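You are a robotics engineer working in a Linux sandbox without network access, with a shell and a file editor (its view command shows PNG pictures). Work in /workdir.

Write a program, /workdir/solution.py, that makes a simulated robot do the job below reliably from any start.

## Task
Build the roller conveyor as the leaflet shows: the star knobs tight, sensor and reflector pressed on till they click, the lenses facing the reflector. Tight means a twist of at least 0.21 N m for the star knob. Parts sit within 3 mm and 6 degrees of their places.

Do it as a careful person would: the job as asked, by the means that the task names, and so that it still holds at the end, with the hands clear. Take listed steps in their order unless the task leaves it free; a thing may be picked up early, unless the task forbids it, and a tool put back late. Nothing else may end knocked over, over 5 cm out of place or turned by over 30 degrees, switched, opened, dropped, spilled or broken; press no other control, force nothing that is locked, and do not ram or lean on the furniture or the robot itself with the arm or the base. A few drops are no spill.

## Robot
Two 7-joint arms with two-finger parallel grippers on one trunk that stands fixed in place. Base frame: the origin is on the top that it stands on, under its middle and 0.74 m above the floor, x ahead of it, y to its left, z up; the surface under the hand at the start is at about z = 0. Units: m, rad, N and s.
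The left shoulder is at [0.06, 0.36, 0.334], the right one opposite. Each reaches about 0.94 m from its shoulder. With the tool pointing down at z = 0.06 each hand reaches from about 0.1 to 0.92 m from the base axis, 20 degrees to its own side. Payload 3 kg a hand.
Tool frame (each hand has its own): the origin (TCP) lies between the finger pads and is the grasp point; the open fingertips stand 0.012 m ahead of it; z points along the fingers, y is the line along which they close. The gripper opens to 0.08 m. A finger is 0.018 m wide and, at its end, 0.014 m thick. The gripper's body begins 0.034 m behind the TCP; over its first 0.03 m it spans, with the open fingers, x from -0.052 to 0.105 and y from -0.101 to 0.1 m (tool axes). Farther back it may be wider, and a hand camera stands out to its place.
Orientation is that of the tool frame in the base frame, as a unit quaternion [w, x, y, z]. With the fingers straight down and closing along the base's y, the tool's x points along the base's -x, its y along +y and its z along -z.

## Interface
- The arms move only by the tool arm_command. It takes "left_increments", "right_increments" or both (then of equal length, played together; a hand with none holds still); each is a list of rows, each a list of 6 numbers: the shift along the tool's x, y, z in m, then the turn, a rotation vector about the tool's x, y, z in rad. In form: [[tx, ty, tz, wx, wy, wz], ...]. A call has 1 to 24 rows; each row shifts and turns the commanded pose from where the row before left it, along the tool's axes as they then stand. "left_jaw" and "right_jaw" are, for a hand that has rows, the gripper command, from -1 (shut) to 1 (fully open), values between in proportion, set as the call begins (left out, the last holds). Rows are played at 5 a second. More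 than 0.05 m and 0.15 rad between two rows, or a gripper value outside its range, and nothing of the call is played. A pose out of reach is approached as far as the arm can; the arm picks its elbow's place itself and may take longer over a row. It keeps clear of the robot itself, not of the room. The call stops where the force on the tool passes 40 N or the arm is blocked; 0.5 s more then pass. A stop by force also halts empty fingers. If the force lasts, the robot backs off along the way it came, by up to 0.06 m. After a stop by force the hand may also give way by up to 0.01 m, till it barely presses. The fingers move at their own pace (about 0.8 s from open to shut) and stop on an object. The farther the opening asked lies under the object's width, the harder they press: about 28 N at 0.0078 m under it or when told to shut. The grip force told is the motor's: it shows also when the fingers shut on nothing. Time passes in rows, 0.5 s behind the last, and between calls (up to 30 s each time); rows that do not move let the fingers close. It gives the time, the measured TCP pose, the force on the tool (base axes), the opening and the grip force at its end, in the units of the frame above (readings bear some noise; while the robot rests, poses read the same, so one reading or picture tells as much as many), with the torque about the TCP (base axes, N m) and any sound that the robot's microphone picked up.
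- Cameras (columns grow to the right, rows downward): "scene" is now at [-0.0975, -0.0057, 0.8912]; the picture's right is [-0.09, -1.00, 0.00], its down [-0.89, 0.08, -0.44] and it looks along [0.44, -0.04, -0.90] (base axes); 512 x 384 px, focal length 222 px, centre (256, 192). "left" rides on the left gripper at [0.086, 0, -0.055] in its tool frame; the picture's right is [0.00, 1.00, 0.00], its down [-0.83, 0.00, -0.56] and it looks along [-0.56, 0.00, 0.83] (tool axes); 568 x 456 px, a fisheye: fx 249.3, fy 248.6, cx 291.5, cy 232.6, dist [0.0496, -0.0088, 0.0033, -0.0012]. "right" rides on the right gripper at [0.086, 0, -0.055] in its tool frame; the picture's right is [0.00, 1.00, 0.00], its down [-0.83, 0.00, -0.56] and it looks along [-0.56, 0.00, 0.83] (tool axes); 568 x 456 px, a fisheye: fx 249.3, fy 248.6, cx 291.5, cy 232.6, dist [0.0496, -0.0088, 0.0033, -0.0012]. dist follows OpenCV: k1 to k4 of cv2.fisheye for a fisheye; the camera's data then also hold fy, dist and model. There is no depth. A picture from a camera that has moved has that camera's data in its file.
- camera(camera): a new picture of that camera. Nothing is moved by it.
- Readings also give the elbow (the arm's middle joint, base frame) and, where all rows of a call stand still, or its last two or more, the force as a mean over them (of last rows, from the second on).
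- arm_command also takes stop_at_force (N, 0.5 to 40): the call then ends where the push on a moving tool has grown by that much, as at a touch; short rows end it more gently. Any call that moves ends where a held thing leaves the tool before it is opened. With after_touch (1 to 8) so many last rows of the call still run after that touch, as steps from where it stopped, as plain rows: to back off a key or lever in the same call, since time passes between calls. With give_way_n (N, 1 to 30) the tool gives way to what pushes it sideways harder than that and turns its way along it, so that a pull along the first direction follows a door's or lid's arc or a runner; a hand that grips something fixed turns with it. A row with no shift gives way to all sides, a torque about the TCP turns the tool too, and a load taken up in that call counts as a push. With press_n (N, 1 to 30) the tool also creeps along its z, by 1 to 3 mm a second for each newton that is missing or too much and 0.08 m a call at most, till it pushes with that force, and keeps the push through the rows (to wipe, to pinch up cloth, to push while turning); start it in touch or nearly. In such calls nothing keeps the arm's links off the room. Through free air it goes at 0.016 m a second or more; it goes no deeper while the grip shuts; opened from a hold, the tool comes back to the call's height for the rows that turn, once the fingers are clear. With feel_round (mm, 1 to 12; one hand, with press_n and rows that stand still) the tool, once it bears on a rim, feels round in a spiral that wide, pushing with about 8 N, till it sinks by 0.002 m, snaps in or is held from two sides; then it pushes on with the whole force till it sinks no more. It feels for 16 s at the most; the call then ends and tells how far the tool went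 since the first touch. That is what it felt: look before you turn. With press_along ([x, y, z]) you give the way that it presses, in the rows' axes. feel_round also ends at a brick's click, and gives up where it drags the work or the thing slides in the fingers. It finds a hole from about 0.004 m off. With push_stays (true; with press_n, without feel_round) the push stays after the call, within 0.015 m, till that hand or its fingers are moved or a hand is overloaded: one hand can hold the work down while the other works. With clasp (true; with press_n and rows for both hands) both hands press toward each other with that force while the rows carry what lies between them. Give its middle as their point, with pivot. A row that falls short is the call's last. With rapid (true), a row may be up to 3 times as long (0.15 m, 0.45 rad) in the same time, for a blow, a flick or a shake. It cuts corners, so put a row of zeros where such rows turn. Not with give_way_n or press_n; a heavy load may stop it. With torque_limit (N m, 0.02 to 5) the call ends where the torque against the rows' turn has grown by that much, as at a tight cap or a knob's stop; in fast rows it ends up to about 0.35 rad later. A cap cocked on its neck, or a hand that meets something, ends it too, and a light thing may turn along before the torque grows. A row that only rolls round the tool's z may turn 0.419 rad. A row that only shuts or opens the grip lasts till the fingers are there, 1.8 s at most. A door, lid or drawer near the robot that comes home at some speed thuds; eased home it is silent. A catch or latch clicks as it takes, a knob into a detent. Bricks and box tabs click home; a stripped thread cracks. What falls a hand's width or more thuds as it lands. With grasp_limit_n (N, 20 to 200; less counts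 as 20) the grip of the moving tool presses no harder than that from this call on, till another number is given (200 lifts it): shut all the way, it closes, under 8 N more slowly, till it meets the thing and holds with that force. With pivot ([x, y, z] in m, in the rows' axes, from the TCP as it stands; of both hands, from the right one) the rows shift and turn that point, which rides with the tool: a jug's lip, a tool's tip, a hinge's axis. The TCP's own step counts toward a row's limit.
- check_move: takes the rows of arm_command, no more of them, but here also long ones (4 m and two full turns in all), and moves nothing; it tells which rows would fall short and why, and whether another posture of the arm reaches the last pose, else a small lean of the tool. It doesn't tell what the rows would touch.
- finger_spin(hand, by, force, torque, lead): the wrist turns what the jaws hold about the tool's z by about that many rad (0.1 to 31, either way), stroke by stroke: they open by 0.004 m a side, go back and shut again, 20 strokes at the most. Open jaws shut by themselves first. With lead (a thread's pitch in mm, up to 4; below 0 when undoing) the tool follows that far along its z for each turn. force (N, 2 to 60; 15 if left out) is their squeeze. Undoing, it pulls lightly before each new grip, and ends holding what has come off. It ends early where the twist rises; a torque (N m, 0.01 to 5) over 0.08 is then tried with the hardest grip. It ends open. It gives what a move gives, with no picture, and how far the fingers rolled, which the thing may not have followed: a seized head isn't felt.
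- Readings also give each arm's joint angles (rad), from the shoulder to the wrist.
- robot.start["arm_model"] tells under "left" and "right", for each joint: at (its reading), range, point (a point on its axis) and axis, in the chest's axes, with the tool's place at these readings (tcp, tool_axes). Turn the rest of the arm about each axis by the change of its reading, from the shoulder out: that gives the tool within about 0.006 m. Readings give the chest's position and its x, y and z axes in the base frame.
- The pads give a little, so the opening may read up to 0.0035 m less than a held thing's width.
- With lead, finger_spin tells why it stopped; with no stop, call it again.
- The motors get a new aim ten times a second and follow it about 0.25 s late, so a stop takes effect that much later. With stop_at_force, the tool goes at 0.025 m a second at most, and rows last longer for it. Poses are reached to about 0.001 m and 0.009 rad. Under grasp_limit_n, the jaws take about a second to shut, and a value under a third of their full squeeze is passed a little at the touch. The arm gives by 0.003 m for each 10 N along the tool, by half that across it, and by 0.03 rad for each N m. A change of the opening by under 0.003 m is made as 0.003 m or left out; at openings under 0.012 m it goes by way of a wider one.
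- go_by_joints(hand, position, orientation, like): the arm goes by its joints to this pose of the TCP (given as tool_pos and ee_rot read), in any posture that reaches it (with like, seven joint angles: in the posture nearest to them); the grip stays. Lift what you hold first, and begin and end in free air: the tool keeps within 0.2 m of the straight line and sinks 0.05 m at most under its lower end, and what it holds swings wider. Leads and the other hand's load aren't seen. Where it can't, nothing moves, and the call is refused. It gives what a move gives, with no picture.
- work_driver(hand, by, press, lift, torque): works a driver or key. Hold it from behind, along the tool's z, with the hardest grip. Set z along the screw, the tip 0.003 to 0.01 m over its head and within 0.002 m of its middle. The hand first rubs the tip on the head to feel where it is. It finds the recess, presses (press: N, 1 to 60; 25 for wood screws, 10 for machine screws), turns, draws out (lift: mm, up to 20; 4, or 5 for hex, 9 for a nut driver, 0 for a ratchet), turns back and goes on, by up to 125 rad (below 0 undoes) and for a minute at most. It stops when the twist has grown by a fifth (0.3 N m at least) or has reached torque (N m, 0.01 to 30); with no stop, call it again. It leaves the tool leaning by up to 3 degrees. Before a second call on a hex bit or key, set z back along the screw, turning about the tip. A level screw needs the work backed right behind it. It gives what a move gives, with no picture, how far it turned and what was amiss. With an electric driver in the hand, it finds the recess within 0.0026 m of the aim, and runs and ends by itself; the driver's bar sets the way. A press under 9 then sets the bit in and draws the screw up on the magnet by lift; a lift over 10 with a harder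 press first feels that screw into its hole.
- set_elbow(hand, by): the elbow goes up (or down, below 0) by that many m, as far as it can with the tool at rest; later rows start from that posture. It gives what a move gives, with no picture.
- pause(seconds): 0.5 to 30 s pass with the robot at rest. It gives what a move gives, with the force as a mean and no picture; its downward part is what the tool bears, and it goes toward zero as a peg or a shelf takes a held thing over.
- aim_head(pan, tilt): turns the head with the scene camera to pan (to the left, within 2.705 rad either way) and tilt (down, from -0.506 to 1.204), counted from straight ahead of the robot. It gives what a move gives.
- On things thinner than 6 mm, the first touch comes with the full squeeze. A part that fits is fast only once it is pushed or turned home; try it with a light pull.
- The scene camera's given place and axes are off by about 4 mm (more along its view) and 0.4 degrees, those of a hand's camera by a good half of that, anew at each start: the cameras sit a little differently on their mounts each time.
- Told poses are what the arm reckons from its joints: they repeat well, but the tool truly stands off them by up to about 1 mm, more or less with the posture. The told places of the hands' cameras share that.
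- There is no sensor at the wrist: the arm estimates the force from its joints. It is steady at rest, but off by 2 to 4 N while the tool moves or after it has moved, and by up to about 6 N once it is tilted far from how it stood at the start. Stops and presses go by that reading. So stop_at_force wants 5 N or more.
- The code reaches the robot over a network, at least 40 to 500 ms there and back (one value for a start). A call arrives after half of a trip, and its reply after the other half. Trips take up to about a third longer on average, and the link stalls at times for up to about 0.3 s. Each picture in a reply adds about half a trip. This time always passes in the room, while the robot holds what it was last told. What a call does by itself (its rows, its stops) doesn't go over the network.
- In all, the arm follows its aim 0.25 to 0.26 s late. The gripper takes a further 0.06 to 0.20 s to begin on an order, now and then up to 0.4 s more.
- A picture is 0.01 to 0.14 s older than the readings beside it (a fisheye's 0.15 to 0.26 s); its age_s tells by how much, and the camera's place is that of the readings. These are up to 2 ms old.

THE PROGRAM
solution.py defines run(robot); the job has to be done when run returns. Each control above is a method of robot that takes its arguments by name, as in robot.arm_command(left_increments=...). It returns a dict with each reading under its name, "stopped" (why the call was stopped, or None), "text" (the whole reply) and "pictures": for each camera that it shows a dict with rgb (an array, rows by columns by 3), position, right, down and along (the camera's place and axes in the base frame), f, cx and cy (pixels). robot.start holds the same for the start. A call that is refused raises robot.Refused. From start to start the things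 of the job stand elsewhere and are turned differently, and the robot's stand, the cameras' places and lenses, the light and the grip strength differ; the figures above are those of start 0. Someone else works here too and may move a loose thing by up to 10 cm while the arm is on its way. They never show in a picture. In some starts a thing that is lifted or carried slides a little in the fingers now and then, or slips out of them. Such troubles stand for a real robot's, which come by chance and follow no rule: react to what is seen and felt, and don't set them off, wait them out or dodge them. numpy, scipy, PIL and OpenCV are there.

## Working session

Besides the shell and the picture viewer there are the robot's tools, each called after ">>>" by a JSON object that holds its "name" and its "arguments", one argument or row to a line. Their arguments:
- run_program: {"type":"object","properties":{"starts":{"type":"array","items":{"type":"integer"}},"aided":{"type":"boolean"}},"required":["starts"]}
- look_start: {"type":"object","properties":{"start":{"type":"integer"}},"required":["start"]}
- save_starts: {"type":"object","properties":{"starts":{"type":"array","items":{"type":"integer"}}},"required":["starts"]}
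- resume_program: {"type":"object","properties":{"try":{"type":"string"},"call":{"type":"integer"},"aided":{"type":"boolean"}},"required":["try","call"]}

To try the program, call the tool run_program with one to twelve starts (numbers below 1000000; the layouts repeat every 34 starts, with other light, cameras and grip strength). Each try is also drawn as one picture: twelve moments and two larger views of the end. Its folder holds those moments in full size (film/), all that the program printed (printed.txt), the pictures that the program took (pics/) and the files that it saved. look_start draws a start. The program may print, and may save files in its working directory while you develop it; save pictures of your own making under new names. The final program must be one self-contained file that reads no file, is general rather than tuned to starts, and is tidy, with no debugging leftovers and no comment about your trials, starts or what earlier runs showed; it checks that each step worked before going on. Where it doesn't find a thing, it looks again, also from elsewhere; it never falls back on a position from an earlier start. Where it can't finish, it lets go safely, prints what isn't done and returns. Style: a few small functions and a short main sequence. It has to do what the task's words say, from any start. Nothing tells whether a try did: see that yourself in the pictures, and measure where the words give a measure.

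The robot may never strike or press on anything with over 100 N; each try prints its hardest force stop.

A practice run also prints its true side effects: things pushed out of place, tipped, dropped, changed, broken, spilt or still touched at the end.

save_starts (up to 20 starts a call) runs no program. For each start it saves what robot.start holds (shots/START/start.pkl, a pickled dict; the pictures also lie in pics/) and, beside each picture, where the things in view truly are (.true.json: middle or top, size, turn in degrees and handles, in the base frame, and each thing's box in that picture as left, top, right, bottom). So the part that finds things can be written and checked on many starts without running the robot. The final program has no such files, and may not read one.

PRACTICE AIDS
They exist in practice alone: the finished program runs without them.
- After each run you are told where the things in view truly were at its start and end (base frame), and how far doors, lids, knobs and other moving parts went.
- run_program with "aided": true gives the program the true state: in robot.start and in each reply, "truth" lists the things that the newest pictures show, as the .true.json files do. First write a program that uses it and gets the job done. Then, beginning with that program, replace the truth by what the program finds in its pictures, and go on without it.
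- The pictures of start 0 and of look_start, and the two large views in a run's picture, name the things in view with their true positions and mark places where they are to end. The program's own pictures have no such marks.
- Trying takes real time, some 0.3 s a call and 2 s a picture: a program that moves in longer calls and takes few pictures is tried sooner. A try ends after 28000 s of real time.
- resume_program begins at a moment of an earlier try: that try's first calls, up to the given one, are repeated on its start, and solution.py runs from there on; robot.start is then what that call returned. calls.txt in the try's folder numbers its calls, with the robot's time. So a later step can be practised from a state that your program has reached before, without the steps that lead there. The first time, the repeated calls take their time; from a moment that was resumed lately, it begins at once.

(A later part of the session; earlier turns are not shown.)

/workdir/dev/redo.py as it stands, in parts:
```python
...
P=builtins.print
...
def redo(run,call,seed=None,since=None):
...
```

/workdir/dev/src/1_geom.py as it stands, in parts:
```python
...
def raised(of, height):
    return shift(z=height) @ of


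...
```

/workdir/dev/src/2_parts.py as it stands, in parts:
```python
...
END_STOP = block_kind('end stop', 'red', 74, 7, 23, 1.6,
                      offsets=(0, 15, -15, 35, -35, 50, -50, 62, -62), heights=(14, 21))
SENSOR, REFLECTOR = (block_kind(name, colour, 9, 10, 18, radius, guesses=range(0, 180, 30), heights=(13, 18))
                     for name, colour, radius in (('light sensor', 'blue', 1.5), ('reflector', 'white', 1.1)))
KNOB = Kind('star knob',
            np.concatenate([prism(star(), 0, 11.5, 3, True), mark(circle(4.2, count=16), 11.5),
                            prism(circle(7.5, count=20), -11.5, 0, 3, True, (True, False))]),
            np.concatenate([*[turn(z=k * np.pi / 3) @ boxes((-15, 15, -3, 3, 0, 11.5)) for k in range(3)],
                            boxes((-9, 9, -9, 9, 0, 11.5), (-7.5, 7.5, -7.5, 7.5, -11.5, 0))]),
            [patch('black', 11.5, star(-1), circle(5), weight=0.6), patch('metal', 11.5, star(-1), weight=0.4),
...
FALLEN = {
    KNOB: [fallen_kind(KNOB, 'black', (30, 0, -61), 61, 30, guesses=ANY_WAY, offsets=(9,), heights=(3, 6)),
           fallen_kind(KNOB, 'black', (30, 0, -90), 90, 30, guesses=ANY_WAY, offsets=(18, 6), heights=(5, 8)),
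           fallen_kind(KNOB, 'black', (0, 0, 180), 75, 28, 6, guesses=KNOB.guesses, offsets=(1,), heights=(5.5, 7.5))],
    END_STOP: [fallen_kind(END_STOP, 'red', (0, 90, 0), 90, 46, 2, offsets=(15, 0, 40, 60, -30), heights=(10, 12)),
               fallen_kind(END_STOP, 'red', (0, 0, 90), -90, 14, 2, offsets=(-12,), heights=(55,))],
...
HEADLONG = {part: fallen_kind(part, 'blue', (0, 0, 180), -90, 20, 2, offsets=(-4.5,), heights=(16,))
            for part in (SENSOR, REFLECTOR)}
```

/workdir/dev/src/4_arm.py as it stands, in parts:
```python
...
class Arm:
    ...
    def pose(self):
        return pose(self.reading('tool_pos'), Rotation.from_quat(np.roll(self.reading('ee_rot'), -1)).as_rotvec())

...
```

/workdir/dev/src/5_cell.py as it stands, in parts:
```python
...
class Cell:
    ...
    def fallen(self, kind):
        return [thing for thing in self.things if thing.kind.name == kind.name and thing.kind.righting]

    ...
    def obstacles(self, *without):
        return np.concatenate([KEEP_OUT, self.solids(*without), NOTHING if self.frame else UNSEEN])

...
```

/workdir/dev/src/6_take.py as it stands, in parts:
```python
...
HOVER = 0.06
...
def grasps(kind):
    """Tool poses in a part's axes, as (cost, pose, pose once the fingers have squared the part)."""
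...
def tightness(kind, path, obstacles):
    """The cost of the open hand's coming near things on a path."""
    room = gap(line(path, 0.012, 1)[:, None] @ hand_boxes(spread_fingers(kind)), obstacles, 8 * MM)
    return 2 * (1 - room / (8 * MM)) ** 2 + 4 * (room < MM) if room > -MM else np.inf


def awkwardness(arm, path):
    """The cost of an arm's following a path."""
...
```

```bash
cd /workdir && cat dev/src/7_fit.py dev/src/8_main.py
```

```text
# ---------------------------------------------------------------- fitting the parts

TIGHT = 0.38  # N m: the twist that a star knob is given, with a margin for the reading's error
PITCH = 0.001
THREAD_TURNS = 6
LOBE = np.pi / 3
ROUND_KNOB = 0.04  # the opening at which the fingers pass round a knob
MOST_PUSH = 0.04  # by which the leaflet may be moved


def aligned(cell, arm, target):
    """Where the held thing's target lies for this arm, from one picture of both the thing and the frame."""
    view = arm.look()
    inspect(arm, view)
    frame, share = fit([view], FRAME, [cell.frame.pose], (1.5, 1.5, 0.7, 0.15, 0.15, 0.25), cell.solids(cell.frame))
    return frame @ inv(cell.frame.pose) @ target if share > 0.4 else target


def feel_in(arm):
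    """Feels round for the seat; tells whether the held thing sank into it or is caught in it."""
    before = arm.pose
    reply = arm.press(8, rest=2, feel_round=2.5)
    return 'sank' in (reply['stopped'] or '') or norm((arm.pose - before)[:2, 3]) < MM


def lower(cell, arm, target, depth, left):
    """Lowers the held thing into its seat of some depth till no more than `left` remains; returns the seat.

    A knob's thread takes so little of its stud that the feel counts for more than the height.
    """
    kind = arm.held.kind
    for _ in range(3):
        arm.move(raised(aligned(cell, arm, target) @ inv(arm.grip), depth + 0.003), rest=1, stop_at_force=10)
        seat = aligned(cell, arm, target)
        tool = seat @ inv(arm.grip)
        arm.command([raised(tool, depth + 0.001), raised(tool, -0.002)], step=0.002, stop_at_force=8)
        felt = arm.holds() and arm.pose[2, 3] - tool[2, 3] > left and feel_in(arm)
        if not arm.holds():
            raise Trouble(f'the {kind.name} has left the fingers')
        if arm.pose[2, 3] - tool[2, 3] < left + 0.003 * (felt and kind is KNOB):
            return seat
        arm.move(at_height(arm.aim, tool[2, 3] + depth + 0.012), rest=1)
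    raise Trouble(f'the {kind.name} does not go in')


def press_on(cell, arm, seat):
    """Pushes the sensor or reflector down on its peg till it clicks, if it faces the right way."""
    arm.held.pose = seat
    if (0, 0) not in possible_fronts(cell, arm.held, arm.look()):
        raise Trouble(f'the {arm.held.kind.name} faces the wrong way')
    for push in (15, 24, 30):
        arm.press(push, rest=10)
        if 'snap' in cell.heard or 'click' in cell.heard:
            return
    raise Trouble(f'the {arm.held.kind.name} does not click')


def roll_range(arm, tool):
    """How far back and on the hand is free to roll from a pose, in whole lobes of a knob."""
    def free(angle):
        poses = line([tool, tool @ turn(z=angle / 2), tool @ turn(z=angle)], 1, 0.15)
        room = gap(poses[:, None] @ hand_boxes(ROUND_KNOB), arm.cell.obstacles(arm.held))
        joints = arm.track(arm.joints[None], poses)
        return room > 3 * MM and arm.strain(joints)[0] < np.inf and np.minimum(joints - arm.low, arm.high - joints)[0, -1, 6] > 0.1

    back, on = (next(k for k in (3, 2, 1, 0) if k == 0 or free(sign * k * LOBE)) for sign in (-1, 1))
    if back + on == 0:
        raise Trouble('the hand has no room to turn the star knob')
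    while back + on > 4:
        back, on = (back - 1, on) if back > on else (back, on - 1)
    return -back * LOBE, on * LOBE


def roll_open(arm, centre, start, end):
    """Lets a knob go and rolls the hand round it."""
    arm.set_fingers(ROUND_KNOB)
    arm.reckon()
    first, *rest = (centre @ turn(z=angle) for angle in np.linspace(start, end, 3))
    arm.move(*line([arm.aim, first], 1, 0.13)[1:], *rest, angle=0.4)


def screw_on(cell, arm, seat):
    """Turns a knob that is started on its stud, stroke by stroke, till three strokes in a row find it tight."""
    centre = pointing_down(*seat[:2, 3], seat[2, 3] + 0.011, heading(seat @ inv(arm.grip) @ turn(y=np.pi)))
    back, on = roll_range(arm, centre)
    turned, stops, end = 0.0, 0, 0.0
    while stops < 3:
        if turned > THREAD_TURNS + 4:
            raise Trouble('the star knob does not get tight')
        start = end - LOBE * np.floor((end - back + 0.1) / LOBE)
        roll_open(arm, raised(centre, PITCH * max(THREAD_TURNS - turned, 0)), end, start)
        arm.set_fingers(0)
        if not arm.holds():
            raise Trouble('the star knob has left its stud')
        before, goals = arm.pose, [arm.aim @ turn(z=share * (on - start)) for share in (0.5, 1)]
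        stroke = partial(arm.press, 6) if turned < 1 else arm.command
        stopped = stroke(goals, angle=0.08 if stops else 0.4, torque_limit=TIGHT)['stopped']
        angle = (difference(before, arm.pose)[5] + 0.5) % (2 * np.pi) - 0.5
        if angle > 2:
            centre[:2, 3] = (before + arm.pose)[:2, 3] / 2
        stops = 1 + stops * (angle < 0.4) if stopped else 0
        end, turned = start + angle, turned + max(angle, 0.1) / (2 * np.pi)
    roll_open(arm, centre, end, end - LOBE * round(end / LOBE))
    arm.grip = inv(centre) @ raised(centre, -0.011) @ turn(y=np.pi)


def in_place(thing, target):
    return apart(thing.pose, target) < 2.8 * MM and thing.pose[2, 2] > np.cos(4 * DEG)


def sits(cell, thing, target, views):
    """Tells whether a thing that was let go shows in its place, and notes where it is."""
    kind, blockers = thing.kind, cell.solids(thing)
    expected = shift(*target[:3, 3]) @ turn(z=heading(thing.pose))
    place, share = fit(views, kind, beside(expected), (1, 1, 0.3, 0.2, 0.2, 1), blockers)
    astray, astray_share = fit(views, kind, [thing.pose, raised(thing.pose, 0.006)], (3, 3, 4, 4, 4, 4), blockers,
                               (12, 8, 6, 4, 3, 2, 1.5))
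    thing.pose = astray if astray_share > share + 0.12 else place
    return max(share, astray_share) > 0.35 and in_place(thing, target)


def check_seat(cell, arm, thing, target):
    """Looks whether a thing sits in its place, in doubt also from another side."""
    views = [arm.look()]
    if not sits(cell, thing, target, views):
        bearing = np.arctan2(*(views[0].camera - target)[1::-1, 3]) + 1.2
        views += filter(None, [look_at(cell, target[:3, 3], bearing)])
        if not sits(cell, thing, target, views):
            raise Trouble(f'the {thing.kind.name} does not sit in its place')
    thing.fitted = True


def left_behind(cell, kind, target, depth):
    """The part that an earlier attempt has left in or on its seat, if there is one."""
    views = [*filter(None, (look_at(cell, target[:3, 3], bearing) for bearing in (2.5, -2.5)))]
    starts = [raised(target, height) @ turn(z=guess * DEG)
              for height in np.linspace(0, depth, 4) for guess in (kind.guesses if kind is KNOB else [0])]
    place, share = fit(views, kind, starts, (2, 2, 2, 2, 2, 5), cell.solids(), (8, 6, 4, 3, 2, 1.5))
    colour, _, top = kind.looks[0]
    if share > 0.42 and max(view.colour(colour, apply(place, top)[None]).mean() for view in views) > 0.5:
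        cell.things.append(Thing(kind, place))
        return cell.things[-1]
    return None


def clear_frame(cell):
    """Takes parts that lie inside the frame out of it before the rollers shut them in."""
    inside = cell.frame.pose @ boxes((-50, 50, -185, 185, -60, -30))
    for thing in list(cell.things):
        if thing.kind in STOCK and not thing.fitted and gap(thing.solids, inside) < 0:
            set_down(cell, take(cell, [thing], []))


def work_loose(cell, knob):
    """Walks a pinched knob out from under the rail by twisting it to and fro."""
    arm = grasp_one(cell, [knob], [])[0]
    start, way = arm.aim, 1.2 * way_out(cell, knob)[:3, 3]

    def twisted(angle, share):
        return shift(*share * way) @ knob.pose @ turn(z=angle) @ inv(knob.pose) @ start

    angle = max((0.35, -0.35), key=lambda angle: gap(twisted(angle, 0) @ hand_boxes(KNOB.width), cell.frame.solids))
    count = round(norm(way) / (2 * MM))
    for k in range(count):
        arm.command([twisted(angle, (k + 0.5) / count), twisted(0, (k + 1) / count)], rest=2)
    release(arm)


def free_knobs(cell):
    stuck = [knob for knob in cell.loose(KNOB) if pinched(cell, knob)]
    if stuck:
        work_loose(cell, stuck[0])
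        look_again(cell, 0)


def make_room(cell):
    """Slides the leaflet back a little if it leans where the hand has to work over the far rail."""
    find_leaflet(cell)
    spots = [(26, 18, 90), *[(y, 37, yaw) for y in STUDS for yaw in (-30, 30)]]
    hands = np.array([cell.frame.pose @ pointing_down(RAIL_MIDDLE * MM, y * MM, z * MM, yaw * DEG) @ hand_boxes(0.04)
                      for y, z, yaw in spots])
    leaflet, spare = cell.leaflet, MOST_PUSH - cell.pushed
    if gap(hands, leaflet.solids) > 3 * MM or spare < 5 * MM:
        return
    way = next((way for way in np.arange(0.01, spare, 0.005)
                if gap(hands, leaflet.pose @ shift(way) @ LEAFLET.solids) > 8 * MM), spare)
    before, after = (leaflet.pose @ pointing_down(x, 0, 0.076) @ turn(y=-25 * DEG) for x in (0.017, 0.027 + way))
    arm = min(cell.arms, key=lambda arm: awkwardness(arm, [before, after]) + 0.2 * arm.parked)
    cell.use(arm)
    arm.set_fingers(OPEN)
    arm.travel([raised(before, 0.04), before, after])
    arm.command([before, after], stop_at_force=12)
    cell.pushed += way
    arm.move(before, raised(before, 0.04))
    find_leaflet(cell)


# ---------------------------------------------------------------- the job

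@dataclass
class Step:
    name: str
    kind: Kind
    place: tuple  # x, y, z in mm and the turn in degrees, in the frame's axes
    depth: float  # of its seat
    left: float = 0.003  # of that depth, at most, when the part is laid in
    fasten: callable = None
    prepare: callable = None

    def targets(self, frame):
        ways = 1 if self.fasten is press_on else self.kind.symmetry
        return [frame @ shift(*np.array(self.place[:3]) * MM) @ turn(z=(self.place[3] + 360 * k / ways) * DEG)
                for k in range(ways)]


STEPS = [
    Step('drive roller', DRIVE_ROLLER, (0, NOTCHES[0], -8.5, 0), 0.012, prepare=clear_frame),
    *[Step(f'steel roller {k}', STEEL_ROLLER, (0, NOTCHES[k], -8.5, 0), 0.012, prepare=clear_frame) for k in range(1, 7)],
    Step('far side guide', GUIDE, (RAIL_MIDDLE, 26, 8, 90), 0.028, prepare=make_room),
    Step('near side guide', GUIDE, (-RAIL_MIDDLE, 26, 8, 90), 0.028),
    *[Step(f'star knob {k + 1}', KNOB, (x, y, 27.5, 0), 0.012, 0.0069, screw_on, free_knobs)
      for k, (y, x) in enumerate(product(STUDS, (RAIL_MIDDLE, -RAIL_MIDDLE)))],
    Step('light sensor', SENSOR, (RAIL_MIDDLE, PEG, 18, 180), 0.011, 0.008, press_on),
    Step('reflector', REFLECTOR, (-RAIL_MIDDLE, PEG, 18, 0), 0.011, 0.008, press_on),
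    Step('end stop', END_STOP, (0, SLOT, -1, 0), 0.024)]


def put_in(cell, step, things):
    """Fetches one of the things and lowers it into its seat; returns the arm and the seat."""
    if not things:
        raise Trouble(f'no loose {step.kind.name} is to be seen')
    arm, target = fetch(cell, things, step.targets(cell.frame.pose), step.depth + 0.015)
    cell.heard = ''
    return arm, lower(cell, arm, target, step.depth, step.left)


def carry_out(cell, step, again):
    """Fits a part, or after a mishap goes on with the one that was left at its place."""
    if step.prepare:
        step.prepare(cell)
    target = step.targets(cell.frame.pose)[0]
    found = again and cell.lacking(step.kind) and left_behind(cell, step.kind, target, step.depth)
    if found and step.kind is KNOB:
        arm, seat = grasp_one(cell, [found], [])[0], upright(found.pose, target[2, 3])
    elif found and in_place(found, target):
        found.fitted = True
        return
    else:
        arm, seat = put_in(cell, step, [found] if found else cell.loose(step.kind) or cell.fallen(step.kind)[:1])
    thing = arm.held
    if step.fasten:
        step.fasten(cell, arm, seat)
    release(arm)
    check_seat(cell, arm, thing, seat)


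def install(cell, step):
    """Carries a step out; after a mishap it lets go, looks the table over and tries again."""
    for attempt in range(7):
        try:
            if attempt:
                look_again(cell, attempt)
            return carry_out(cell, step, attempt > 0)
        except Trouble as trouble:
            print(f'{step.name}: {trouble}')
            let_go(cell)
    raise Trouble(f'gave up on the {step.name}')


def run(robot):
    cell, open_steps = Cell(robot), list(STEPS)
    try:
        survey(cell)
        while open_steps:
            install(cell, open_steps[0])
            open_steps.pop(0)
    except Trouble as trouble:
        print(f'Stopped: {trouble}. Not done: {", ".join(step.name for step in open_steps)}.')
    for arm in cell.arms:
        arm.command([at_height(arm.aim, max(arm.aim[2, 3], 0.25))])
```

```bash
cd /workdir && cat dev/debug.py dev/m_tumble.py dev/lg.sh; cat dev/fallen.py dev/redo.py
```

```text
# ---- development logging
import pickle, time, traceback
np.set_printoptions(precision=2, suppress=True, linewidth=220)
LOG = open('log.txt', 'w'); SHOTS = []; CELL = []; NCALL = [0]
def log(*a):
    t = CELL[0].state.get('time', 0) if CELL else 0
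    _print(f'[{t:6.1f} #{NCALL[0]}]', *a, file=LOG, flush=True)
def show(P): 
    return f'{P[:3,3]*1000}{Rotation.from_matrix(P[:3,:3]).as_rotvec()/DEG}'
def dshow(A, B):
    d = difference(A, B); return f'{d[:3]*1000}{d[3:]/DEG}'
_init = Cell.__init__
def _i(self, robot):
    _init(self, robot); CELL[:] = [self]
Cell.__init__ = _i
_ir = Arm.verdict
def _r(self, w):
    NCALL[0] += 1; r = _ir(self, w)
    if 'every row' not in r: log('check', show(w[-1]), r.split('short:')[-1][:200])
    return r
Arm.verdict = _r
_do = Cell.do
def _d(self, control, **kw):
    NCALL[0] += 1
    try: r = _do(self, control, **kw)
    except NoWay as e: log('REFUSED', str(e)[:260], np.array(kw.get('position', [])), np.array(kw.get('like', []))); raise
    side = kw.get('hand') or ('left' if 'left_increments' in kw else 'right')
    opts = {k: v for k, v in kw.items() if 'increments' not in k and k not in ('like', 'position', 'orientation', 'press_along', 'hand')}
    known = ('stops so far', 'time', 'left_', 'right_', 'chest', 'head', 'stopped', 'text', 'pictures', 'truth')
    extra = {k: v for k, v in r.items() if not k.startswith(known) and 'joints allow' not in k and k != 'stops so far'}
    SNAP[NCALL[0]] = snapshot()
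    if control == 'go_by_joints': extra['like'] = np.array(kw['like']); extra['off'] = float(round(abs(extra['like'] - r[side + '_joint angles']).max(), 2))
    if r['stopped'] and 'asked' not in r['stopped']: extra['q'] = np.array(r[side + '_joint angles'])
    log(control, side, len(kw.get(side + '_increments', [])), opts, np.array(r[side + '_tool_pos']) * 1000, 'F', np.array(r[side + '_force']), 'T', r[side + '_ft_torque'][2], 'w', r[side + '_width'], (r['stopped'] or '').replace('; the commanded pose now lies on the row\'s line, as far along as the tool got', ''), extra or '')
    return r
Cell.do = _d
_look = Arm.look
def _l(self):
    robot = self.cell.robot; got = []
    class Spy:
        def camera(s, **k):
            got.append(robot.camera(**k)); return got[0]
    self.cell.robot = Spy()
    try: v = _look(self)
    finally: self.cell.robot = robot
    NCALL[0] += 1; v.n = len(SHOTS); tr = got[0].get('truth')
    if isinstance(tr, dict): tr = tr.get('things', tr)
    SHOTS.append(dict(truth=tr, name=self.name, call=NCALL[0], pic={k: x for k, x in v.lens.items() if k != 'rgb'}, tool=self.pose, mount=self.mount, width=float(self.reading('width')), fits=[]))
    log('look', self.name, v.n); return v
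Arm.look = _l
SNAP = {}
KINDS = [FRAME, LEAFLET, *RACKS, *STOCK, *sum(FALLEN.values(), []), *HEADLONG.values()]
def snapshot():
    c = CELL[0]
    ix = lambda t: None if t is None else c.things.index(t) if t in c.things else None
    return dict(things=[(KINDS.index(t.kind), {k: v for k, v in vars(t).items() if k != 'kind'}) for t in c.things], model=c.robot.start['arm_model'], state={k: v for k, v in c.state.items() if k.startswith(('left_', 'right_')) },
                arms=[{k: (ix(v) if k == 'held' else v) for k, v in vars(a).items() if k in ('aim', 'agreed', 'opening', 'held', 'grip', 'mount', 'parked', 'solids', 'links')} for a in c.arms])
def restore(robot, folder, call):
    snaps = pickle.load(open(f'/workdir/runs/{folder}/snaps.pkl', 'rb')); s = snaps[min(k for k in snaps if k > call) if call + 1 in snaps and False else max(k for k in snaps if k <= call)]
    robot.start.setdefault('arm_model', s['model'])
    robot.start['pictures'] = pickle.load(open('/workdir/shots/0/start.pkl', 'rb'))['pictures']
    c = Cell(robot); NCALL[0] = call
    for k, v in s['things']:
        t = Thing(KINDS[k], v['pose']); vars(t).update(v); c.things.append(t)
    c.frame, c.leaflet = [next(t for t in c.things if t.kind is k) for k in (FRAME, LEAFLET)]
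    for a, v in zip(c.arms, s['arms']):
        vars(a).update(v); a.held = None if v['held'] is None else c.things[v['held']]; a.aim = a.pose
    return c
QUIET = []
_find = Cell.find
def _f(self, kind, views, *a, **k):
    QUIET.append(1)
    try: r = _find(self, kind, views, *a, **k)
    finally: QUIET.pop()
    log('find', kind[0].name, [v.n for v in views], [f'{t.kind.righting or ""}{show(t.pose)}' for t in r]); return r
Cell.find = _f
_fit = fit
def true_error(kind, place, truth):
    c = [t for t in truth or [] if t['name'] == kind.name]
    if not c: return ''
    t = min(c, key=lambda t: norm(place[:3, 3] - t['centre']))
    err = (place[:3, 3] - t['centre']) * 1000
    return f"ERR {np.round(err @ place[:3, :3], 1)} yaw {(heading(place) / DEG - t['yaw'] + 15) % 30 - 15:.1f} tilt {np.arccos(min(1, abs(place[2, 2]))) / DEG:.1f}/{t['tilt']}"
def fit(views, kind, start, spread, blockers, *a, **k):
    r = _fit(views, kind, start, spread, blockers, *a, **k); start = start[0]
    if len(views) <= 3 and not QUIET:
        log('   fit', kind.name, [v.n for v in views], dshow(start, r[0]), f'{r[1]:.2f}', true_error(kind, r[0], SHOTS[views[-1].n]['truth']))
        for v in views: SHOTS[v.n]['fits'].append((kind.name, start, r[0], r[1], np.float32(blockers), spread))
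    return r
def save_state(name='state.pkl'):
    c = CELL[0]
    pickle.dump(dict(things=[(t.kind.name, t.kind.half, t.pose, t.fitted) for t in c.things], mounts=[a.mount for a in c.arms]), open(name, 'wb'))
def finish():
    pickle.dump(SHOTS, open('shots.pkl', 'wb'))
    pickle.dump(SNAP, open('snaps.pkl', 'wb'))
    if CELL: save_state()
_print = print
def print(*a):
    log('PRINT', *a); _print(*a)
_co = carry_out
def carry_out(cell, step, again):
    log('STEP', step.name); _co(cell, step, again)
_run = run
def run(robot):
    try:
        _run(robot)
    except Exception:
        log(traceback.format_exc()); _print(traceback.format_exc()[-300:])
    finally:
        finish()


def all_truth(cell):
    return SHOTS[-1]['truth'] or []
def tumble(cell, arm, rng):
    thing, kind = arm.held, arm.held.kind
    now, others = arm.pose @ arm.grip, np.concatenate([cell.solids(thing), cell.large_obstacles()[1:], TABLE_EDGES])
    tip = turn(x=0.75) if kind in (END_STOP, GUIDE) else pose(turn=inv(arm.grip)[:3, 1] * rng.uniform(0.6, 1.1))
    spots = [shift(x, y, rng.uniform(0.075, 0.085) if kind is END_STOP else rng.uniform(0.04, 0.09)) @ turn(z=heading(now) + k * np.pi / 2) @ tip
             for x, y, k in product(np.arange(0.2, 0.6, 0.03), np.arange(-0.48, 0.49, 0.03), range(4))]
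    def costs2(spot):
        yield 0.3 * norm(difference(now, spot) * LEVER) + 40 * max(0.28 - np.hypot(spot[0, 3] - 0.06, abs(spot[1, 3]) - 0.36), 0) + 10 * max(abs(spot[1, 3]) - 0.42, 0)
        room = gap(at_height(spot, 0.03) @ kind.solids, others, 0.06)
        yield 20 * (0.06 - room) if room > 0.02 else np.inf
        yield least(rank_targets(arm, kind, arm.grip, [spot], cell.obstacles(thing)))
    spot = carry(arm, islice(ranked((spot, costs2(spot)) for spot in spots), 0, 12, 3), 0.001)
    if spot is None: raise Trouble('no spot')
    arm.held = None
    arm.set_fingers(0.06)
    arm.move(raised(arm.aim, 0.05), rest=3)
    arm.look()
    c = [t for t in all_truth(cell) if t['name'] == kind.name and norm(np.array(t['centre'][:2]) - spot[:2, 3]) < .2]
    t = min(c, key=lambda t: norm(np.array(t['centre'][:2]) - spot[:2, 3])) if c else None
    thing.pose = shift(*t['centre']) @ turn(z=t['yaw'] * DEG) if t else upright(spot, 0.01)
    log('PRINT fell', kind.name, t and (np.round(np.array(t['centre']) * 1000), t['tilt'], t['yaw']))
def truth_of(thing):
    c = [t for s in SHOTS[-3:][::-1] for t in s['truth'] or [] if t['name'] == thing.kind.name and norm(thing.pose[:3, 3] - t['centre']) < .03]
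    return c and (np.round(np.array(c[0]['centre']) * 1000), c[0]['tilt'])
_ex = examine
def examine(cell, thing):
    r = _ex(cell, thing); log('PRINT examined', r.kind.name, r.kind.righting, truth_of(r)); return r
def run(robot):
    cell = Cell(robot); survey(cell); done = []
    rng = np.random.default_rng(int(cell.things[-1].pose[0, 3] * 1e5))
    kinds = (END_STOP, SENSOR, REFLECTOR, KNOB, KNOB)
    for kind in kinds:
        log('STEP', kind.name)
        try:
            arm = take(cell, [t for t in cell.loose(kind) if t not in done], [])
            done.append(arm.held)
            tumble(cell, arm, rng)
        except Trouble as trouble:
            log('PRINT', trouble); let_go(cell); look_again(cell, 0)
    for t in done: t.pose = raised(t.pose, 0.05)
    log('STEP again', len(SHOTS))
    look_again(cell, 1)
    for kind in kinds[::-1]:
        for attempt in range(3):
            try:
                things = cell.fallen(kind) or (cell.loose(kind) if kind in (SENSOR, REFLECTOR) else [])
                if things:
                    log('STEP up', kind.name)
                    r = stand_up(cell, things[0]); log('PRINT UP', kind.name, truth_of(r))
                break
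            except Trouble as trouble:
                log('PRINT', trouble); let_go(cell); look_again(cell, attempt)
#!/bin/bash
# lg.sh run from to : compact log between call numbers
awk -v a=$2 -v b=$3 '{ if (match($0,/#[0-9]+\]/)) n=substr($0,RSTART+1,RLENGTH-2)+0; if (n>=a && n<=b) print }' /workdir/runs/$1/log.txt | sed -E 's/^\[ *[0-9.]+ //; s/arm_command/cmd/; s/ +/ /g; s/stopped in row ([0-9]+) \([a-z]+ hand\): /STOP\1 /; s/the force on the tool changed by as much as was asked/touch/; s/; the commanded pose is now the measured one//; s/\{\}//; s/stop_at_force/saf/; s/'"'"'//g' | cut -c1-${4:-200}
import sys; sys.path.insert(0,'/workdir/dev')
from data import *; exec(code())
import re,time
np.set_printoptions(precision=1,suppress=True,linewidth=200)
KINDS=[FRAME,LEAFLET,*RACKS,*STOCK,*sum(FALLEN.values(),[]),*HEADLONG.values()]
def cell_at(run,call):
    snaps=pickle.load(open(f'/workdir/runs/{run}/snaps.pkl','rb')); s=snaps[max(k for k in snaps if k<=call)]
    c=Cell.__new__(Cell); c.things=[]
    for k,v in s['things']:
        t=Thing(KINDS[k],v['pose']); vars(t).update(v); c.things.append(t)
    c.frame,c.leaflet=[next(t for t in c.things if t.kind is k) for k in (FRAME,LEAFLET)]
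    return c
def tell(t,T):
    c=[u for u in T if u['name']==t.kind.name]
    if not c: return f'{t.kind.name[-6:]} r{t.kind.righting} NO TRUTH'
    u=min(c,key=lambda u:norm(t.pose[:3,3]-u['centre'])); d=norm(t.pose[:3,3]-u['centre'])*1e3
    tilt={0:0,75:180,61:60,90:90,-90:90}[t.kind.righting]
    ok=d<5 and (abs(tilt-u['tilt'])<12 or (u['tilt']==180 and t.kind in(SENSOR,REFLECTOR)))
    return f"{'' if ok else '**'}{t.kind.name[-6:]} {tilt}/{u['tilt']} d{d:.0f}"
find_leaflet=lambda cell:None
if __name__=='__main__':
  for run in sys.argv[1:]:
    V,st=shots('runs/'+run,globals()); L=open(f'runs/{run}/log.txt').read()
    T=[]
    for v in V[::-1][:24]:
        T+=[u for u in v.truth or [] if not any(w['name']==u['name'] and norm(np.array(w['centre'])-u['centre'])<.012 for w in T)]
    m=re.search(r'STEP again (\d+)',L); t0=time.time()
    if m:
        n=int(m.group(1)); c=cell_at(run,47); note_things(c,V[n:n+4],FALLEN)
        print(run,'over',' | '.join(tell(t,T) for t in c.things if t.kind.name in [k.name for k in FALLEN]),f'{time.time()-t0:.0f}s')
    for m in re.finditer(r'#(\d+)\] PRINT close (.*) (\d+) \[(.*)\]',L):
        c=cell_at(run,int(m.group(1))); p=np.array(m.group(4).split(),float)/1000; n=int(m.group(3))
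        c.things=[t for t in c.things if not (t.kind.name==m.group(2) and norm(t.pose[:3,3]-p)<.002)]
        part=next(k for k in FALLEN if k.name==m.group(2)); t=Thing(FALLEN[part][0],shift(*p+np.random.default_rng(n).normal(0,.0015,3))@turn(z=n)); c.things.append(t)
        it=iter(V[n:n+3]); look_at=lambda *a:next(it,None)
        try: t=examine(c,t); print('  close',tell(t,T),end='')
        except Trouble as e: print('  close **',m.group(2),p*1e3,end='')
    print()
"""exec me: offline cell from a run's snapshot. cell = redo(run, call)"""
import sys; sys.argv=['x','-']
exec(open('/workdir/dev/dry.py').read().split('for s in map(int')[0])
P=builtins.print
np.set_printoptions(precision=2,suppress=True,linewidth=200)
KINDS=[FRAME,LEAFLET,*RACKS,*STOCK,*sum(FALLEN.values(),[]),*HEADLONG.values()]
def redo(run,call,seed=None,since=None):
    global W
    snaps=pickle.load(open(f'/workdir/runs/{run}/snaps.pkl','rb')); s=snaps[max(k for k in snaps if k<=call)]
    n=int(run.split('start')[1])%34; W=world(n); R=Fake(n); R.start['arm_model']=s['model']; c=Cell(R)
    for k,v in s['things']:
        t=Thing(KINDS[k],v['pose']); vars(t).update(v); c.things.append(t)
    c.frame,c.leaflet=[next(t for t in c.things if t.kind is k) for k in (FRAME,LEAFLET)]
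    for a,v in zip(c.arms,s['arms']):
        vars(a).update(v); a.held=None if v['held'] is None else c.things[v['held']]
    if 'state' in s: R.st.update(s['state']); c.state=R.st
    else:
        for i,a in enumerate(c.arms):
            if a.parked: c.state=R.put(a,a.entries([a.aim])[0][0] if a.entries([a.aim]) else a.postures(a.aim)[0])
            elif seed is not None:
                aims=[snaps[k]['arms'][i]['aim'] for k in sorted(snaps) if since<k<=call]
                c.state=R.put(a,a.track(np.array([seed],float),line(aims,.02,.1))[0,-1])
    for a in c.arms: a.aim=a.pose
    return c
```

```bash
cd /workdir && dev/lg.sh 032_start6 360 470 170 | grep -v "fit " | head -70
```

```text
#360] look right 69
#360] find star knob [67, 68, 69] [[ 500.12 -361.58 11.79][-0.03 0.04 0.84]]
#360] PRINT examined star knob 0 (array([ 500., -362., 12.]), 0)
#360] PRINT UP star knob (array([ 500., -362., 12.]), 0)
#360] STEP up reflector
#362] cmd right 5  [ 483.8 -377.7 200.5] F [-0.3 0.2 -1.9] T -0.2 w 0.0417 
#363] go_by_joints right 0  [379.9 0.1 199.8] F [ 0.1 -1.2 -1.1] T 0.05 w 0.0417 {like: array([-0.38, 0.02, 1.22, 2.44, -0.03, 0.69, 0.91]), off: 0.06}
#365] cmd right 6  [292. -84.9 63.9] F [-0.1 0.3 0.5] T 0.03 w 0.0417 
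#366] look right 70
#368] cmd right 6  [225.6 -28.3 64.1] F [ 1.3 -2.4 -0.4] T -0.04 w 0.0417 
#369] look right 71
#371] cmd right 11  [ 183. -120.6 34.9] F [ 0.3 0.3 -2.5] T -0.09 w 0.0417 
#372] look right 72
#372] find reflector [70, 71, 72] [90[217.24 -81.57 9.83][ 0.28 -0.47 -146.18]]
#372] PRINT examined reflector 90 (array([218., -81., 9.]), 90)
#374] cmd right 6  [182.9 -39.9 64.9] F [-0.5 -0.8 -1.9] T -0.06 w 0.0417 
#375] look right 73
#377] cmd right 8  [380.3 -0.7 200. ] F [-0.3 -0.1 -2.7] T -0.03 w 0.0417 
#378] go_by_joints right 0  [ 360.3 -720.1 379.9] F [-0.5 0.1 -1.2] T -0.03 w 0.0417 {like: array([-1.3 , -0.29, 0.39, 2.24, 0.12, 1.18, -0.27]), off: 0.02}
#380] cmd right 2  [ 360.1 -720.4 379.9] F [-0.4 0.3 -1.8] T 0.0 w 0.0417 
#381] cmd left 1 {left_jaw: -0.19999999999999996} [359.9 720.2 380. ] F [ 0.5 -0.9 3. ] T 0.03 w 0.0316 
#382] go_by_joints left 0  [379.5 -0. 200. ] F [1.5 1.4 1.5] T -0.18 w 0.0316 {like: array([ 0.74, 0.01, 0.11, 2.44, 0. , 0.69, -1.74]), off: 0.15}
#384] cmd left 7  [217.9 -81.7 79.5] F [0.1 0.3 1.1] T -0.09 w 0.0316 
#385] look left 74
#386] cmd left 2  [217.8 -80.4 42.4] F [0.4 0. 2.3] T -0.08 w 0.0316 
#387] look left 75
#388] cmd left 2 {saf: 12} [218.2 -81.4 20.3] F [1.2 1.1 1.7] T -0.02 w 0.0316 
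#389] cmd left 1 {left_jaw: -1.0} [218.2 -81.3 20.3] F [1.2 1.1 1.7] T -0.02 w 0.0193 
#390] cmd left 4  [218. -81. 71.] F [0.8 1. 0.3] T 0.06 w 0.0193 
#391] look left 76
#393] cmd left 19  [199.9 -59.9 60.1] F [-0.5 -0.7 2.2] T -0.14 w 0.0193 
#394] cmd left 1  [199.5 -59.5 40.2] F [ 1.2 -1.6 0.8] T -0.1 w 0.0193 
#395] cmd left 11 {saf: 6} [199.9 -59.9 20.2] F [-0.4 0. 1.4] T 0.01 w 0.0193 STOP11 touch 
#396] cmd left 1 {left_jaw: -0.19999999999999996} [199.9 -59.9 20.2] F [-0.5 0.1 1.2] T 0.02 w 0.0322 
#397] cmd left 3  [199.4 -59.5 70.4] F [0.8 0.6 0.8] T -0.16 w 0.0322 
#399] cmd left 11  [275.5 -63.8 63.6] F [-0.1 0. 3.1] T -0.06 w 0.0322 
#400] look left 77
#402] cmd left 11  [157.6 -12.1 104.3] F [ 1.5 -0.1 1.6] T 0.0 w 0.0322 
#403] look left 78
#405] cmd left 14  [ 207.9 -113.4 63.8] F [ 0.8 -0.6 3.2] T 0.07 w 0.0322 
#406] look left 79
#406] find reflector [77, 78, 79] [90[200.25 -60.1 9.39][ 0.27 -0.11 -55.98]]
#406] PRINT examined reflector 90 (array([200., -60., 9.]), 90)
#408] cmd left 14  [ 82. -108.8 75.7] F [ 2.1 -1.2 0.4] T -0.06 w 0.0322 
#409] look left 80
#411] cmd left 7  [193.4 -49.5 80.3] F [-1.2 -1. 1.3] T -0.13 w 0.0322 
#412] look left 81
#413] cmd left 2  [192.2 -48.6 43.1] F [ 0.1 -0.7 2.2] T -0.13 w 0.0322 
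#414] look left 82
#415] cmd left 2 {saf: 12} [192.1 -48.8 20.9] F [-0.3 -0.8 0.9] T -0.19 w 0.0322 
#416] cmd left 1 {left_jaw: -1.0} [192.2 -48.7 20.8] F [ 0. -0.6 1.9] T -0.16 w 0.019 
#417] cmd left 4  [192.7 -49.2 70.9] F [0.5 1. 0.4] T 0.0 w 0.019 
#418] look left 83
#420] cmd left 4  [192.6 -49.2 59.9] F [ 0.5 -1.3 2. ] T -0.05 w 0.019 
#421] cmd left 1  [192.8 -49.5 40.4] F [-0.4 -0.5 2.5] T -0.1 w 0.019 
#422] cmd left 11 {saf: 6} [192.5 -50.1 20.9] F [0.8 0.6 1.3] T 0.02 w 0.019 STOP11 touch 
#423] cmd left 1 {left_jaw: -0.19999999999999996} [192.2 -49. 20.9] F [-0.2 -0.3 0.8] T 0.05 w 0.0319 
#424] cmd left 3  [192.8 -48.7 70.8] F [ 1.6 -1. 1.3] T 0.1 w 0.0319 
#426] cmd left 11  [274.6 -63.2 64.4] F [ 0.7 -1.8 2.5] T -0.07 w 0.0319 
#427] look left 84
#429] cmd left 10  [157.6 -12.4 103.7] F [ 0.5 -0.1 2.1] T 0.1 w 0.0319 
#430] look left 85
#432] cmd left 13  [ 207.4 -113.8 63.8] F [ 1.4 -0.4 1.4] T -0.05 w 0.0319 
#433] look left 86
#433] find reflector [84, 85, 86] [90[200.27 -61.68 9.28][ 0.22 -0.4 -56.19]]
#433] PRINT examined reflector 90 (array([201., -62., 9.]), 90)
#435] cmd left 14  [ 81.4 -111.1 74.5] F [ 2. -1. 2.] T 0.04 w 0.0319 
#436] look left 87
#438] cmd left 7  [193.9 -51. 80. ] F [ 0.2 -1.1 1.6] T -0.17 w 0.0319 
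#439] look left 88
```

```bash
cd /workdir && cat > /tmp/t1.py <<'E'
exec(open('/workdir/dev/redo.py').read())
for part in (SENSOR,REFLECTOR,KNOB,END_STOP):
  for kind in FALLEN[part]+([HEADLONG[part]] if part in HEADLONG else []):
    g=[(c,gr) for c,gr,s in grasps(kind) if c<6]
    P(kind.name,kind.righting,len(grasps(kind)),len(g))
    seen=set()
    for c,gr in sorted(g,key=lambda x:x[0]):
        key=tuple(np.round(gr[:3,2],1))
        if abs(gr[2,1])<.01 and key not in seen: seen.add(key); P('   ',round(c,2),gr[:3,3]*1000,'z',gr[:3,2],'x',gr[:3,0])
c=redo('032_start6',410)
t=c.fallen(REFLECTOR)[0]; P(t.pose, t.kind.width)
for cost,grasp,square in sorted(grasps(t.kind),key=lambda x:x[0]):
    if cost<2 and abs(grasp[2,1])<.01:
        tool=t.pose@grasp; path=[raised(tool,HOVER),tool]
        P(round(cost,2),tool[:3,2],tightness(t.kind,path,c.obstacles(t)),[awkwardness(a,path) for a in c.arms])
E
OMP_NUM_THREADS=1 python3 /tmp/t1.py 2>&1 | tail -70
```

```text
light sensor 90 276 34
    0.75 [-13.   0.   8.] z [ 0.5   0.   -0.87] x [-0.87  0.   -0.5 ]
    0.95 [-15.46   0.    11.15] z [ 0.62  0.   -0.79] x [-0.79  0.   -0.62]
light sensor 90 276 34
    0.75 [-13.   0.   8.] z [ 0.5   0.   -0.87] x [-0.87  0.   -0.5 ]
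    0.95 [-15.46   0.    11.15] z [ 0.62  0.   -0.79] x [-0.79  0.   -0.62]
light sensor -90 138 10
    1.62 [ 8.13  0.   17.69] z [-0.91  0.   -0.42] x [-0.42  0.    0.91]
    1.62 [-8.13  0.   17.69] z [ 0.91 -0.   -0.42] x [ 0.42 -0.    0.91]
reflector 90 276 34
    0.75 [-13.   0.   8.] z [ 0.5   0.   -0.87] x [-0.87  0.   -0.5 ]
    0.95 [-15.46   0.    11.15] z [ 0.62  0.   -0.79] x [-0.79  0.   -0.62]
reflector 90 276 34
    0.75 [-13.   0.   8.] z [ 0.5   0.   -0.87] x [-0.87  0.   -0.5 ]
    0.95 [-15.46   0.    11.15] z [ 0.62  0.   -0.79] x [-0.79  0.   -0.62]
reflector -90 138 10
    1.62 [ 8.13  0.   17.69] z [-0.91  0.   -0.42] x [-0.42  0.    0.91]
    1.62 [-8.13  0.   17.69] z [ 0.91 -0.   -0.42] x [ 0.42 -0.    0.91]
star knob 61 138 52
    0.25 [-9.  0.  3.] z [ 0.17  0.   -0.98] x [-0.98  0.   -0.17]
    0.5 [-9.  0.  3.] z [ 0.34  0.   -0.94] x [-0.94  0.   -0.34]
    0.75 [-9.  0.  3.] z [ 0.5   0.   -0.87] x [-0.87  0.   -0.5 ]
    0.95 [-11.46   0.     6.15] z [ 0.62  0.   -0.79] x [-0.79  0.   -0.62]
star knob 90 276 34
    0.75 [-18.   0.   5.] z [ 0.5   0.   -0.87] x [-0.87  0.   -0.5 ]
    0.95 [-20.46   0.     8.15] z [ 0.62  0.   -0.79] x [-0.79  0.   -0.62]
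star knob 75 828 144
    0.75 [-1.   0.   5.5] z [ 0.5   0.   -0.87] x [-0.87  0.   -0.5 ]
    0.75 [-0.5  -0.87  5.5 ] z [ 0.25  0.43 -0.87] x [-0.43 -0.75 -0.5 ]
    0.75 [ 0.5  -0.87  5.5 ] z [-0.25  0.43 -0.87] x [ 0.43 -0.75 -0.5 ]
    0.75 [ 1.  -0.   5.5] z [-0.5   0.   -0.87] x [ 0.87 -0.   -0.5 ]
    0.75 [0.5  0.87 5.5 ] z [-0.25 -0.43 -0.87] x [ 0.43  0.75 -0.5 ]
    0.75 [-0.5   0.87  5.5 ] z [ 0.25 -0.43 -0.87] x [-0.43  0.75 -0.5 ]
    0.95 [-3.46  0.    8.65] z [ 0.62  0.   -0.79] x [-0.79  0.   -0.62]
    0.95 [-1.73 -3.    8.65] z [ 0.31  0.53 -0.79] x [-0.39 -0.68 -0.62]
    0.95 [ 1.73 -3.    8.65] z [-0.31  0.53 -0.79] x [ 0.39 -0.68 -0.62]
    0.95 [ 3.46 -0.    8.65] z [-0.62  0.   -0.79] x [ 0.79 -0.   -0.62]
    0.95 [1.73 3.   8.65] z [-0.31 -0.53 -0.79] x [ 0.39  0.68 -0.62]
    0.95 [-1.73  3.    8.65] z [ 0.31 -0.53 -0.79] x [-0.39  0.68 -0.62]
end stop 90 1088 192
    0.75 [-15.   0.  10.] z [ 0.5   0.   -0.87] x [-0.87  0.   -0.5 ]
    0.75 [15. -0. 10.] z [-0.5   0.   -0.87] x [ 0.87 -0.   -0.5 ]
    0.95 [-17.46   0.    13.15] z [ 0.62  0.   -0.79] x [-0.79  0.   -0.62]
    0.95 [17.46 -0.   13.15] z [-0.62  0.   -0.79] x [ 0.79 -0.   -0.62]
end stop -90 118 30
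    1.12 [14.83  0.   57.83] z [-0.71  0.   -0.71] x [-0.71  0.    0.71]
    1.12 [-14.83   0.    57.83] z [ 0.71 -0.   -0.71] x [ 0.71 -0.    0.71]
    1.38 [15.28  0.   57.29] z [-0.82  0.   -0.57] x [-0.57  0.    0.82]
    1.38 [-15.28   0.    57.29] z [ 0.82 -0.   -0.57] x [ 0.57 -0.    0.82]
    1.62 [15.63  0.   56.69] z [-0.91  0.   -0.42] x [-0.42  0.    0.91]
    1.62 [-15.63   0.    56.69] z [ 0.91 -0.   -0.42] x [ 0.42 -0.    0.91]
[[ 0.56  0.83 -0.    0.2 ]
 [-0.83  0.56 -0.   -0.06]
 [-0.    0.    1.    0.01]
 [ 0.    0.    0.    1.  ]] 0.02
0.75 [ 0.28 -0.41 -0.87] inf [inf, np.float64(0.5464017504781333)]
0.95 [ 0.28 -0.41 -0.87] inf [inf, np.float64(0.5031259987323176)]
0.95 [ 0.35 -0.51 -0.79] inf [inf, inf]
1.05 [ 0.35 -0.51 -0.79] inf [inf, np.float64(0.6848785332970875)]
1.15 [ 0.35 -0.51 -0.79] inf [inf, inf]
1.25 [ 0.35 -0.51 -0.79] inf [inf, np.float64(0.646450305877134)]
```

```bash
cd /workdir && dev/lg.sh 032_start21 500 530 170 | grep -v "cmd" | head -30; echo; dev/lg.sh 032_start36 235 262 170 | grep -v cmd | head -30; echo;  dev/lg.sh 032_start25 235 285 170 | grep -v cmd | head -40
```

```text
#502] look left 107
#505] look left 108
#508] look left 109
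#508] find light sensor [107, 108, 109] [[620.46 360.21 17.89][ -0.08 -0.04 -177.5 ]]
#508] PRINT examined light sensor 0 (array([620., 361., 18.]), 180)
#511] look left 110
#511] fit light sensor [110] [ 0.21 0.36 -0.23][-0.08 0.34 -0.53] 0.81 ERR [-0.2 1.2 -0.2] yaw -0.0 tilt 0.4/180
#514] look left 111
#514] fit light sensor [111] [-0.43 -0.69 -0.41][-0. 0.21 -1.13] 0.67 ERR [-0.7 0.5 -0.4] yaw -1.2 tilt 0.2/180
#517] look left 112
#517] fit light sensor [112] [ 0.18 0.62 -0.33][0.2 0.03 1.97] 0.74 ERR [-0.4 1.1 -0.3] yaw 0.8 tilt 0.2/180
#521] look left 113
#521] fit light sensor [113] [ 0.31 -1.02 -0.38][0.14 0.17 1.59] 0.64 ERR [-0.1 0.1 -0.4] yaw 2.4 tilt 0.2/180
#524] go_by_joints left 0  [630.8 382.9 200.2] F [0.8 0. 0.2] T -0.1 w 0.0323 {like: array([-0.06, 0.24, 0.02, 2.13, -0.01, 0.78, -2.04]), off: 0.01}
#527] look left 114
#527] fit light sensor [114] [ 0.02 0.8 -0.31][ 0.03 0.17 -3.47] 0.68 ERR [-0.2 0.9 -0.3] yaw -1.1 tilt 0.2/180
#527] PRINT the front of the light sensor is not to be seen

#237] go_by_joints right 0  [ 620.4 -421.3 199.6] F [-0.5 2.8 0.4] T 0.37 w 0.0307 {like: array([-0.27, 0.41, -0.08, 1.93, 0.87, 1.35, 0.74]), off: 0.01}
#246] go_by_joints right 0  [ 695.5 -423. 200. ] F [-1.5 1.1 -0.6] T 0.08 w 0.0419 {like: array([-0.15, 0.41, 0.06, 1.85, -0.03, 0.87, -0.04]), off: 0.01}
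#249] look right 51
#252] look right 52
#255] look right 53
#255] find star knob [51, 52, 53] [[ 620.5 -418.4 10.94][-0.1 0.11 1.26]]
#255] PRINT examined star knob 0 (array([ 621., -419., 12.]), 0)
#255] PRINT UP star knob (array([ 621., -419., 12.]), 0)
#255] STEP up reflector
#260] look left 54
#260] fit reflector [54] [-0.89 0.1 0.32][-0.44 -0.35 -7.17] 0.71 ERR [0.2 0.3 0.3] yaw -0.2 tilt 0.6/180
#260] PRINT the front of the reflector is not to be seen

#236] go_by_joints left 0  [664.4 507.5 199.9] F [ 0. -0.3 -1.8] T -0.02 w 0.0416 {like: array([-0.06, 0.38, -0.19, 1.92, 0.09, 0.85, -0.34]), off: 0.01}
#239] look left 51
#242] look left 52
#245] look left 53
#245] find star knob [51, 52, 53] [[588.3 510.94 11.69][-0. 0.16 -8. ]]
#245] PRINT examined star knob 0 (array([589., 511., 12.]), 0)
#245] PRINT UP star knob (array([589., 511., 12.]), 0)
#245] STEP up reflector
#248] go_by_joints right 0  [ 382.5 -387.6 199.9] F [1. 1.6 0.7] T 0.14 w 0.0602 {like: array([-1.06, -0.88, 1.12, 2.86, 0.94, 1.03, -0.76]), off: 0.06}
#251] look right 54
#251] fit reflector [54] [ 2.06 3.35 -0.11][ 0.02 0.01 -2.98] 0.35 ERR [ 0.4 -1.6 5.9] yaw -2.5 tilt 0.0/99
#251] PRINT the front of the reflector is not to be seen
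#256] go_by_joints right 0  [ 379.9 -279.5 279.7] F [ 0.6 0.2 -0.8] T 0.1 w 0.0682 {like: array([ 0.08, -0.36, 0.12, 2.54, 0.12, 1.35, 0.13]), off: 0.0}
#259] look right 55
#262] look right 56
#268] look left 57
#271] look left 58
#274] look left 59
#274] find leaflet [59] [[566.25 31.86 5.88][ 0.1 -0.04 1.76]]
#274] find rack [55, 56, 57, 58] [[461.7 402.67 10.65][ 0.03 -0.58 105.52]]
#274] find rack [55, 56, 57, 58] [[ 461.69 -312.62 10.46][ -1.53 0.86 117.99]]
#274] find drive roller [55, 56, 57, 58] [[439.36 396.18 21.26][ 0.45 -0.28 106.04]]
#274] find steel roller [55, 56, 57, 58] [[528.58 418.1 20.71][ 0.06 0. 104.68], [ 461.84 -312.71 19.07][ -0.87 0.54 117.99], [ 421.15 -334.44 19.11][ -0.78 0.47 118.07],
#274] find side guide [55, 56, 57, 58] [[251.88 21.45 8.06][ 0.75 0.62 91.21], [192.58 97.24 8.41][ 0.66 0.25 92.58]]
#274] find star knob [55, 56, 57, 58] [[ 338.63 -206.2 11.47][-0.04 -0.02 59.43], [299.55 315.81 12.82][ 0.05 -0.09 -5.1 ], [169.12 290.8 13.3 ][-0.07 -0.09 11.64], [587.
#274] find light sensor [55, 56, 57, 58] [90[ 375.11 -149.19 10.22][ -0.13 0.19 -84.61]]
#274] find reflector [55, 56, 57, 58] [[ 405.08 -385.89 16.98][ 0.13 0.04 -75. ]]
#274] find end stop [55, 56, 57, 58] [90[316.38 496.08 10.78][-0.37 -0.07 45.81]]
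#274] STEP up reflector
#277] go_by_joints right 0  [ 381.5 -385.8 200.2] F [1.3 0.8 0.6] T 0.09 w 0.0682 {like: array([-1.06, -0.9 , 1.12, 2.86, 0.95, 1.04, -0.76]), off: 0.06}
#280] look right 60
#280] fit reflector [60] [-2.44 -0.02 0.4 ][ 0.01 -0.16 6.61] 0.37 ERR [-6. -5.8 6.4] yaw -5.4 tilt 0.2/99
#280] fit reflector [60] [ 1.03 -0.7 0.36][ 0.23 0.05 -0.23] 0.26 ERR [-4.8 5.3 6.8] yaw -5.6 tilt 0.1/99
#280] PRINT UP reflector (array([ 412., -387., 12.]), 99)
#280] STEP up light sensor
#283] go_by_joints right 0  [ 446.3 -151.5 200.6] F [ 0.1 -0.2 -1.4] T -0.1 w 0.0682 {like: array([-0.49, -0.2 , 1.01, 2.58, 0.26, 0.69, 0.34]), off: 0.0}
```

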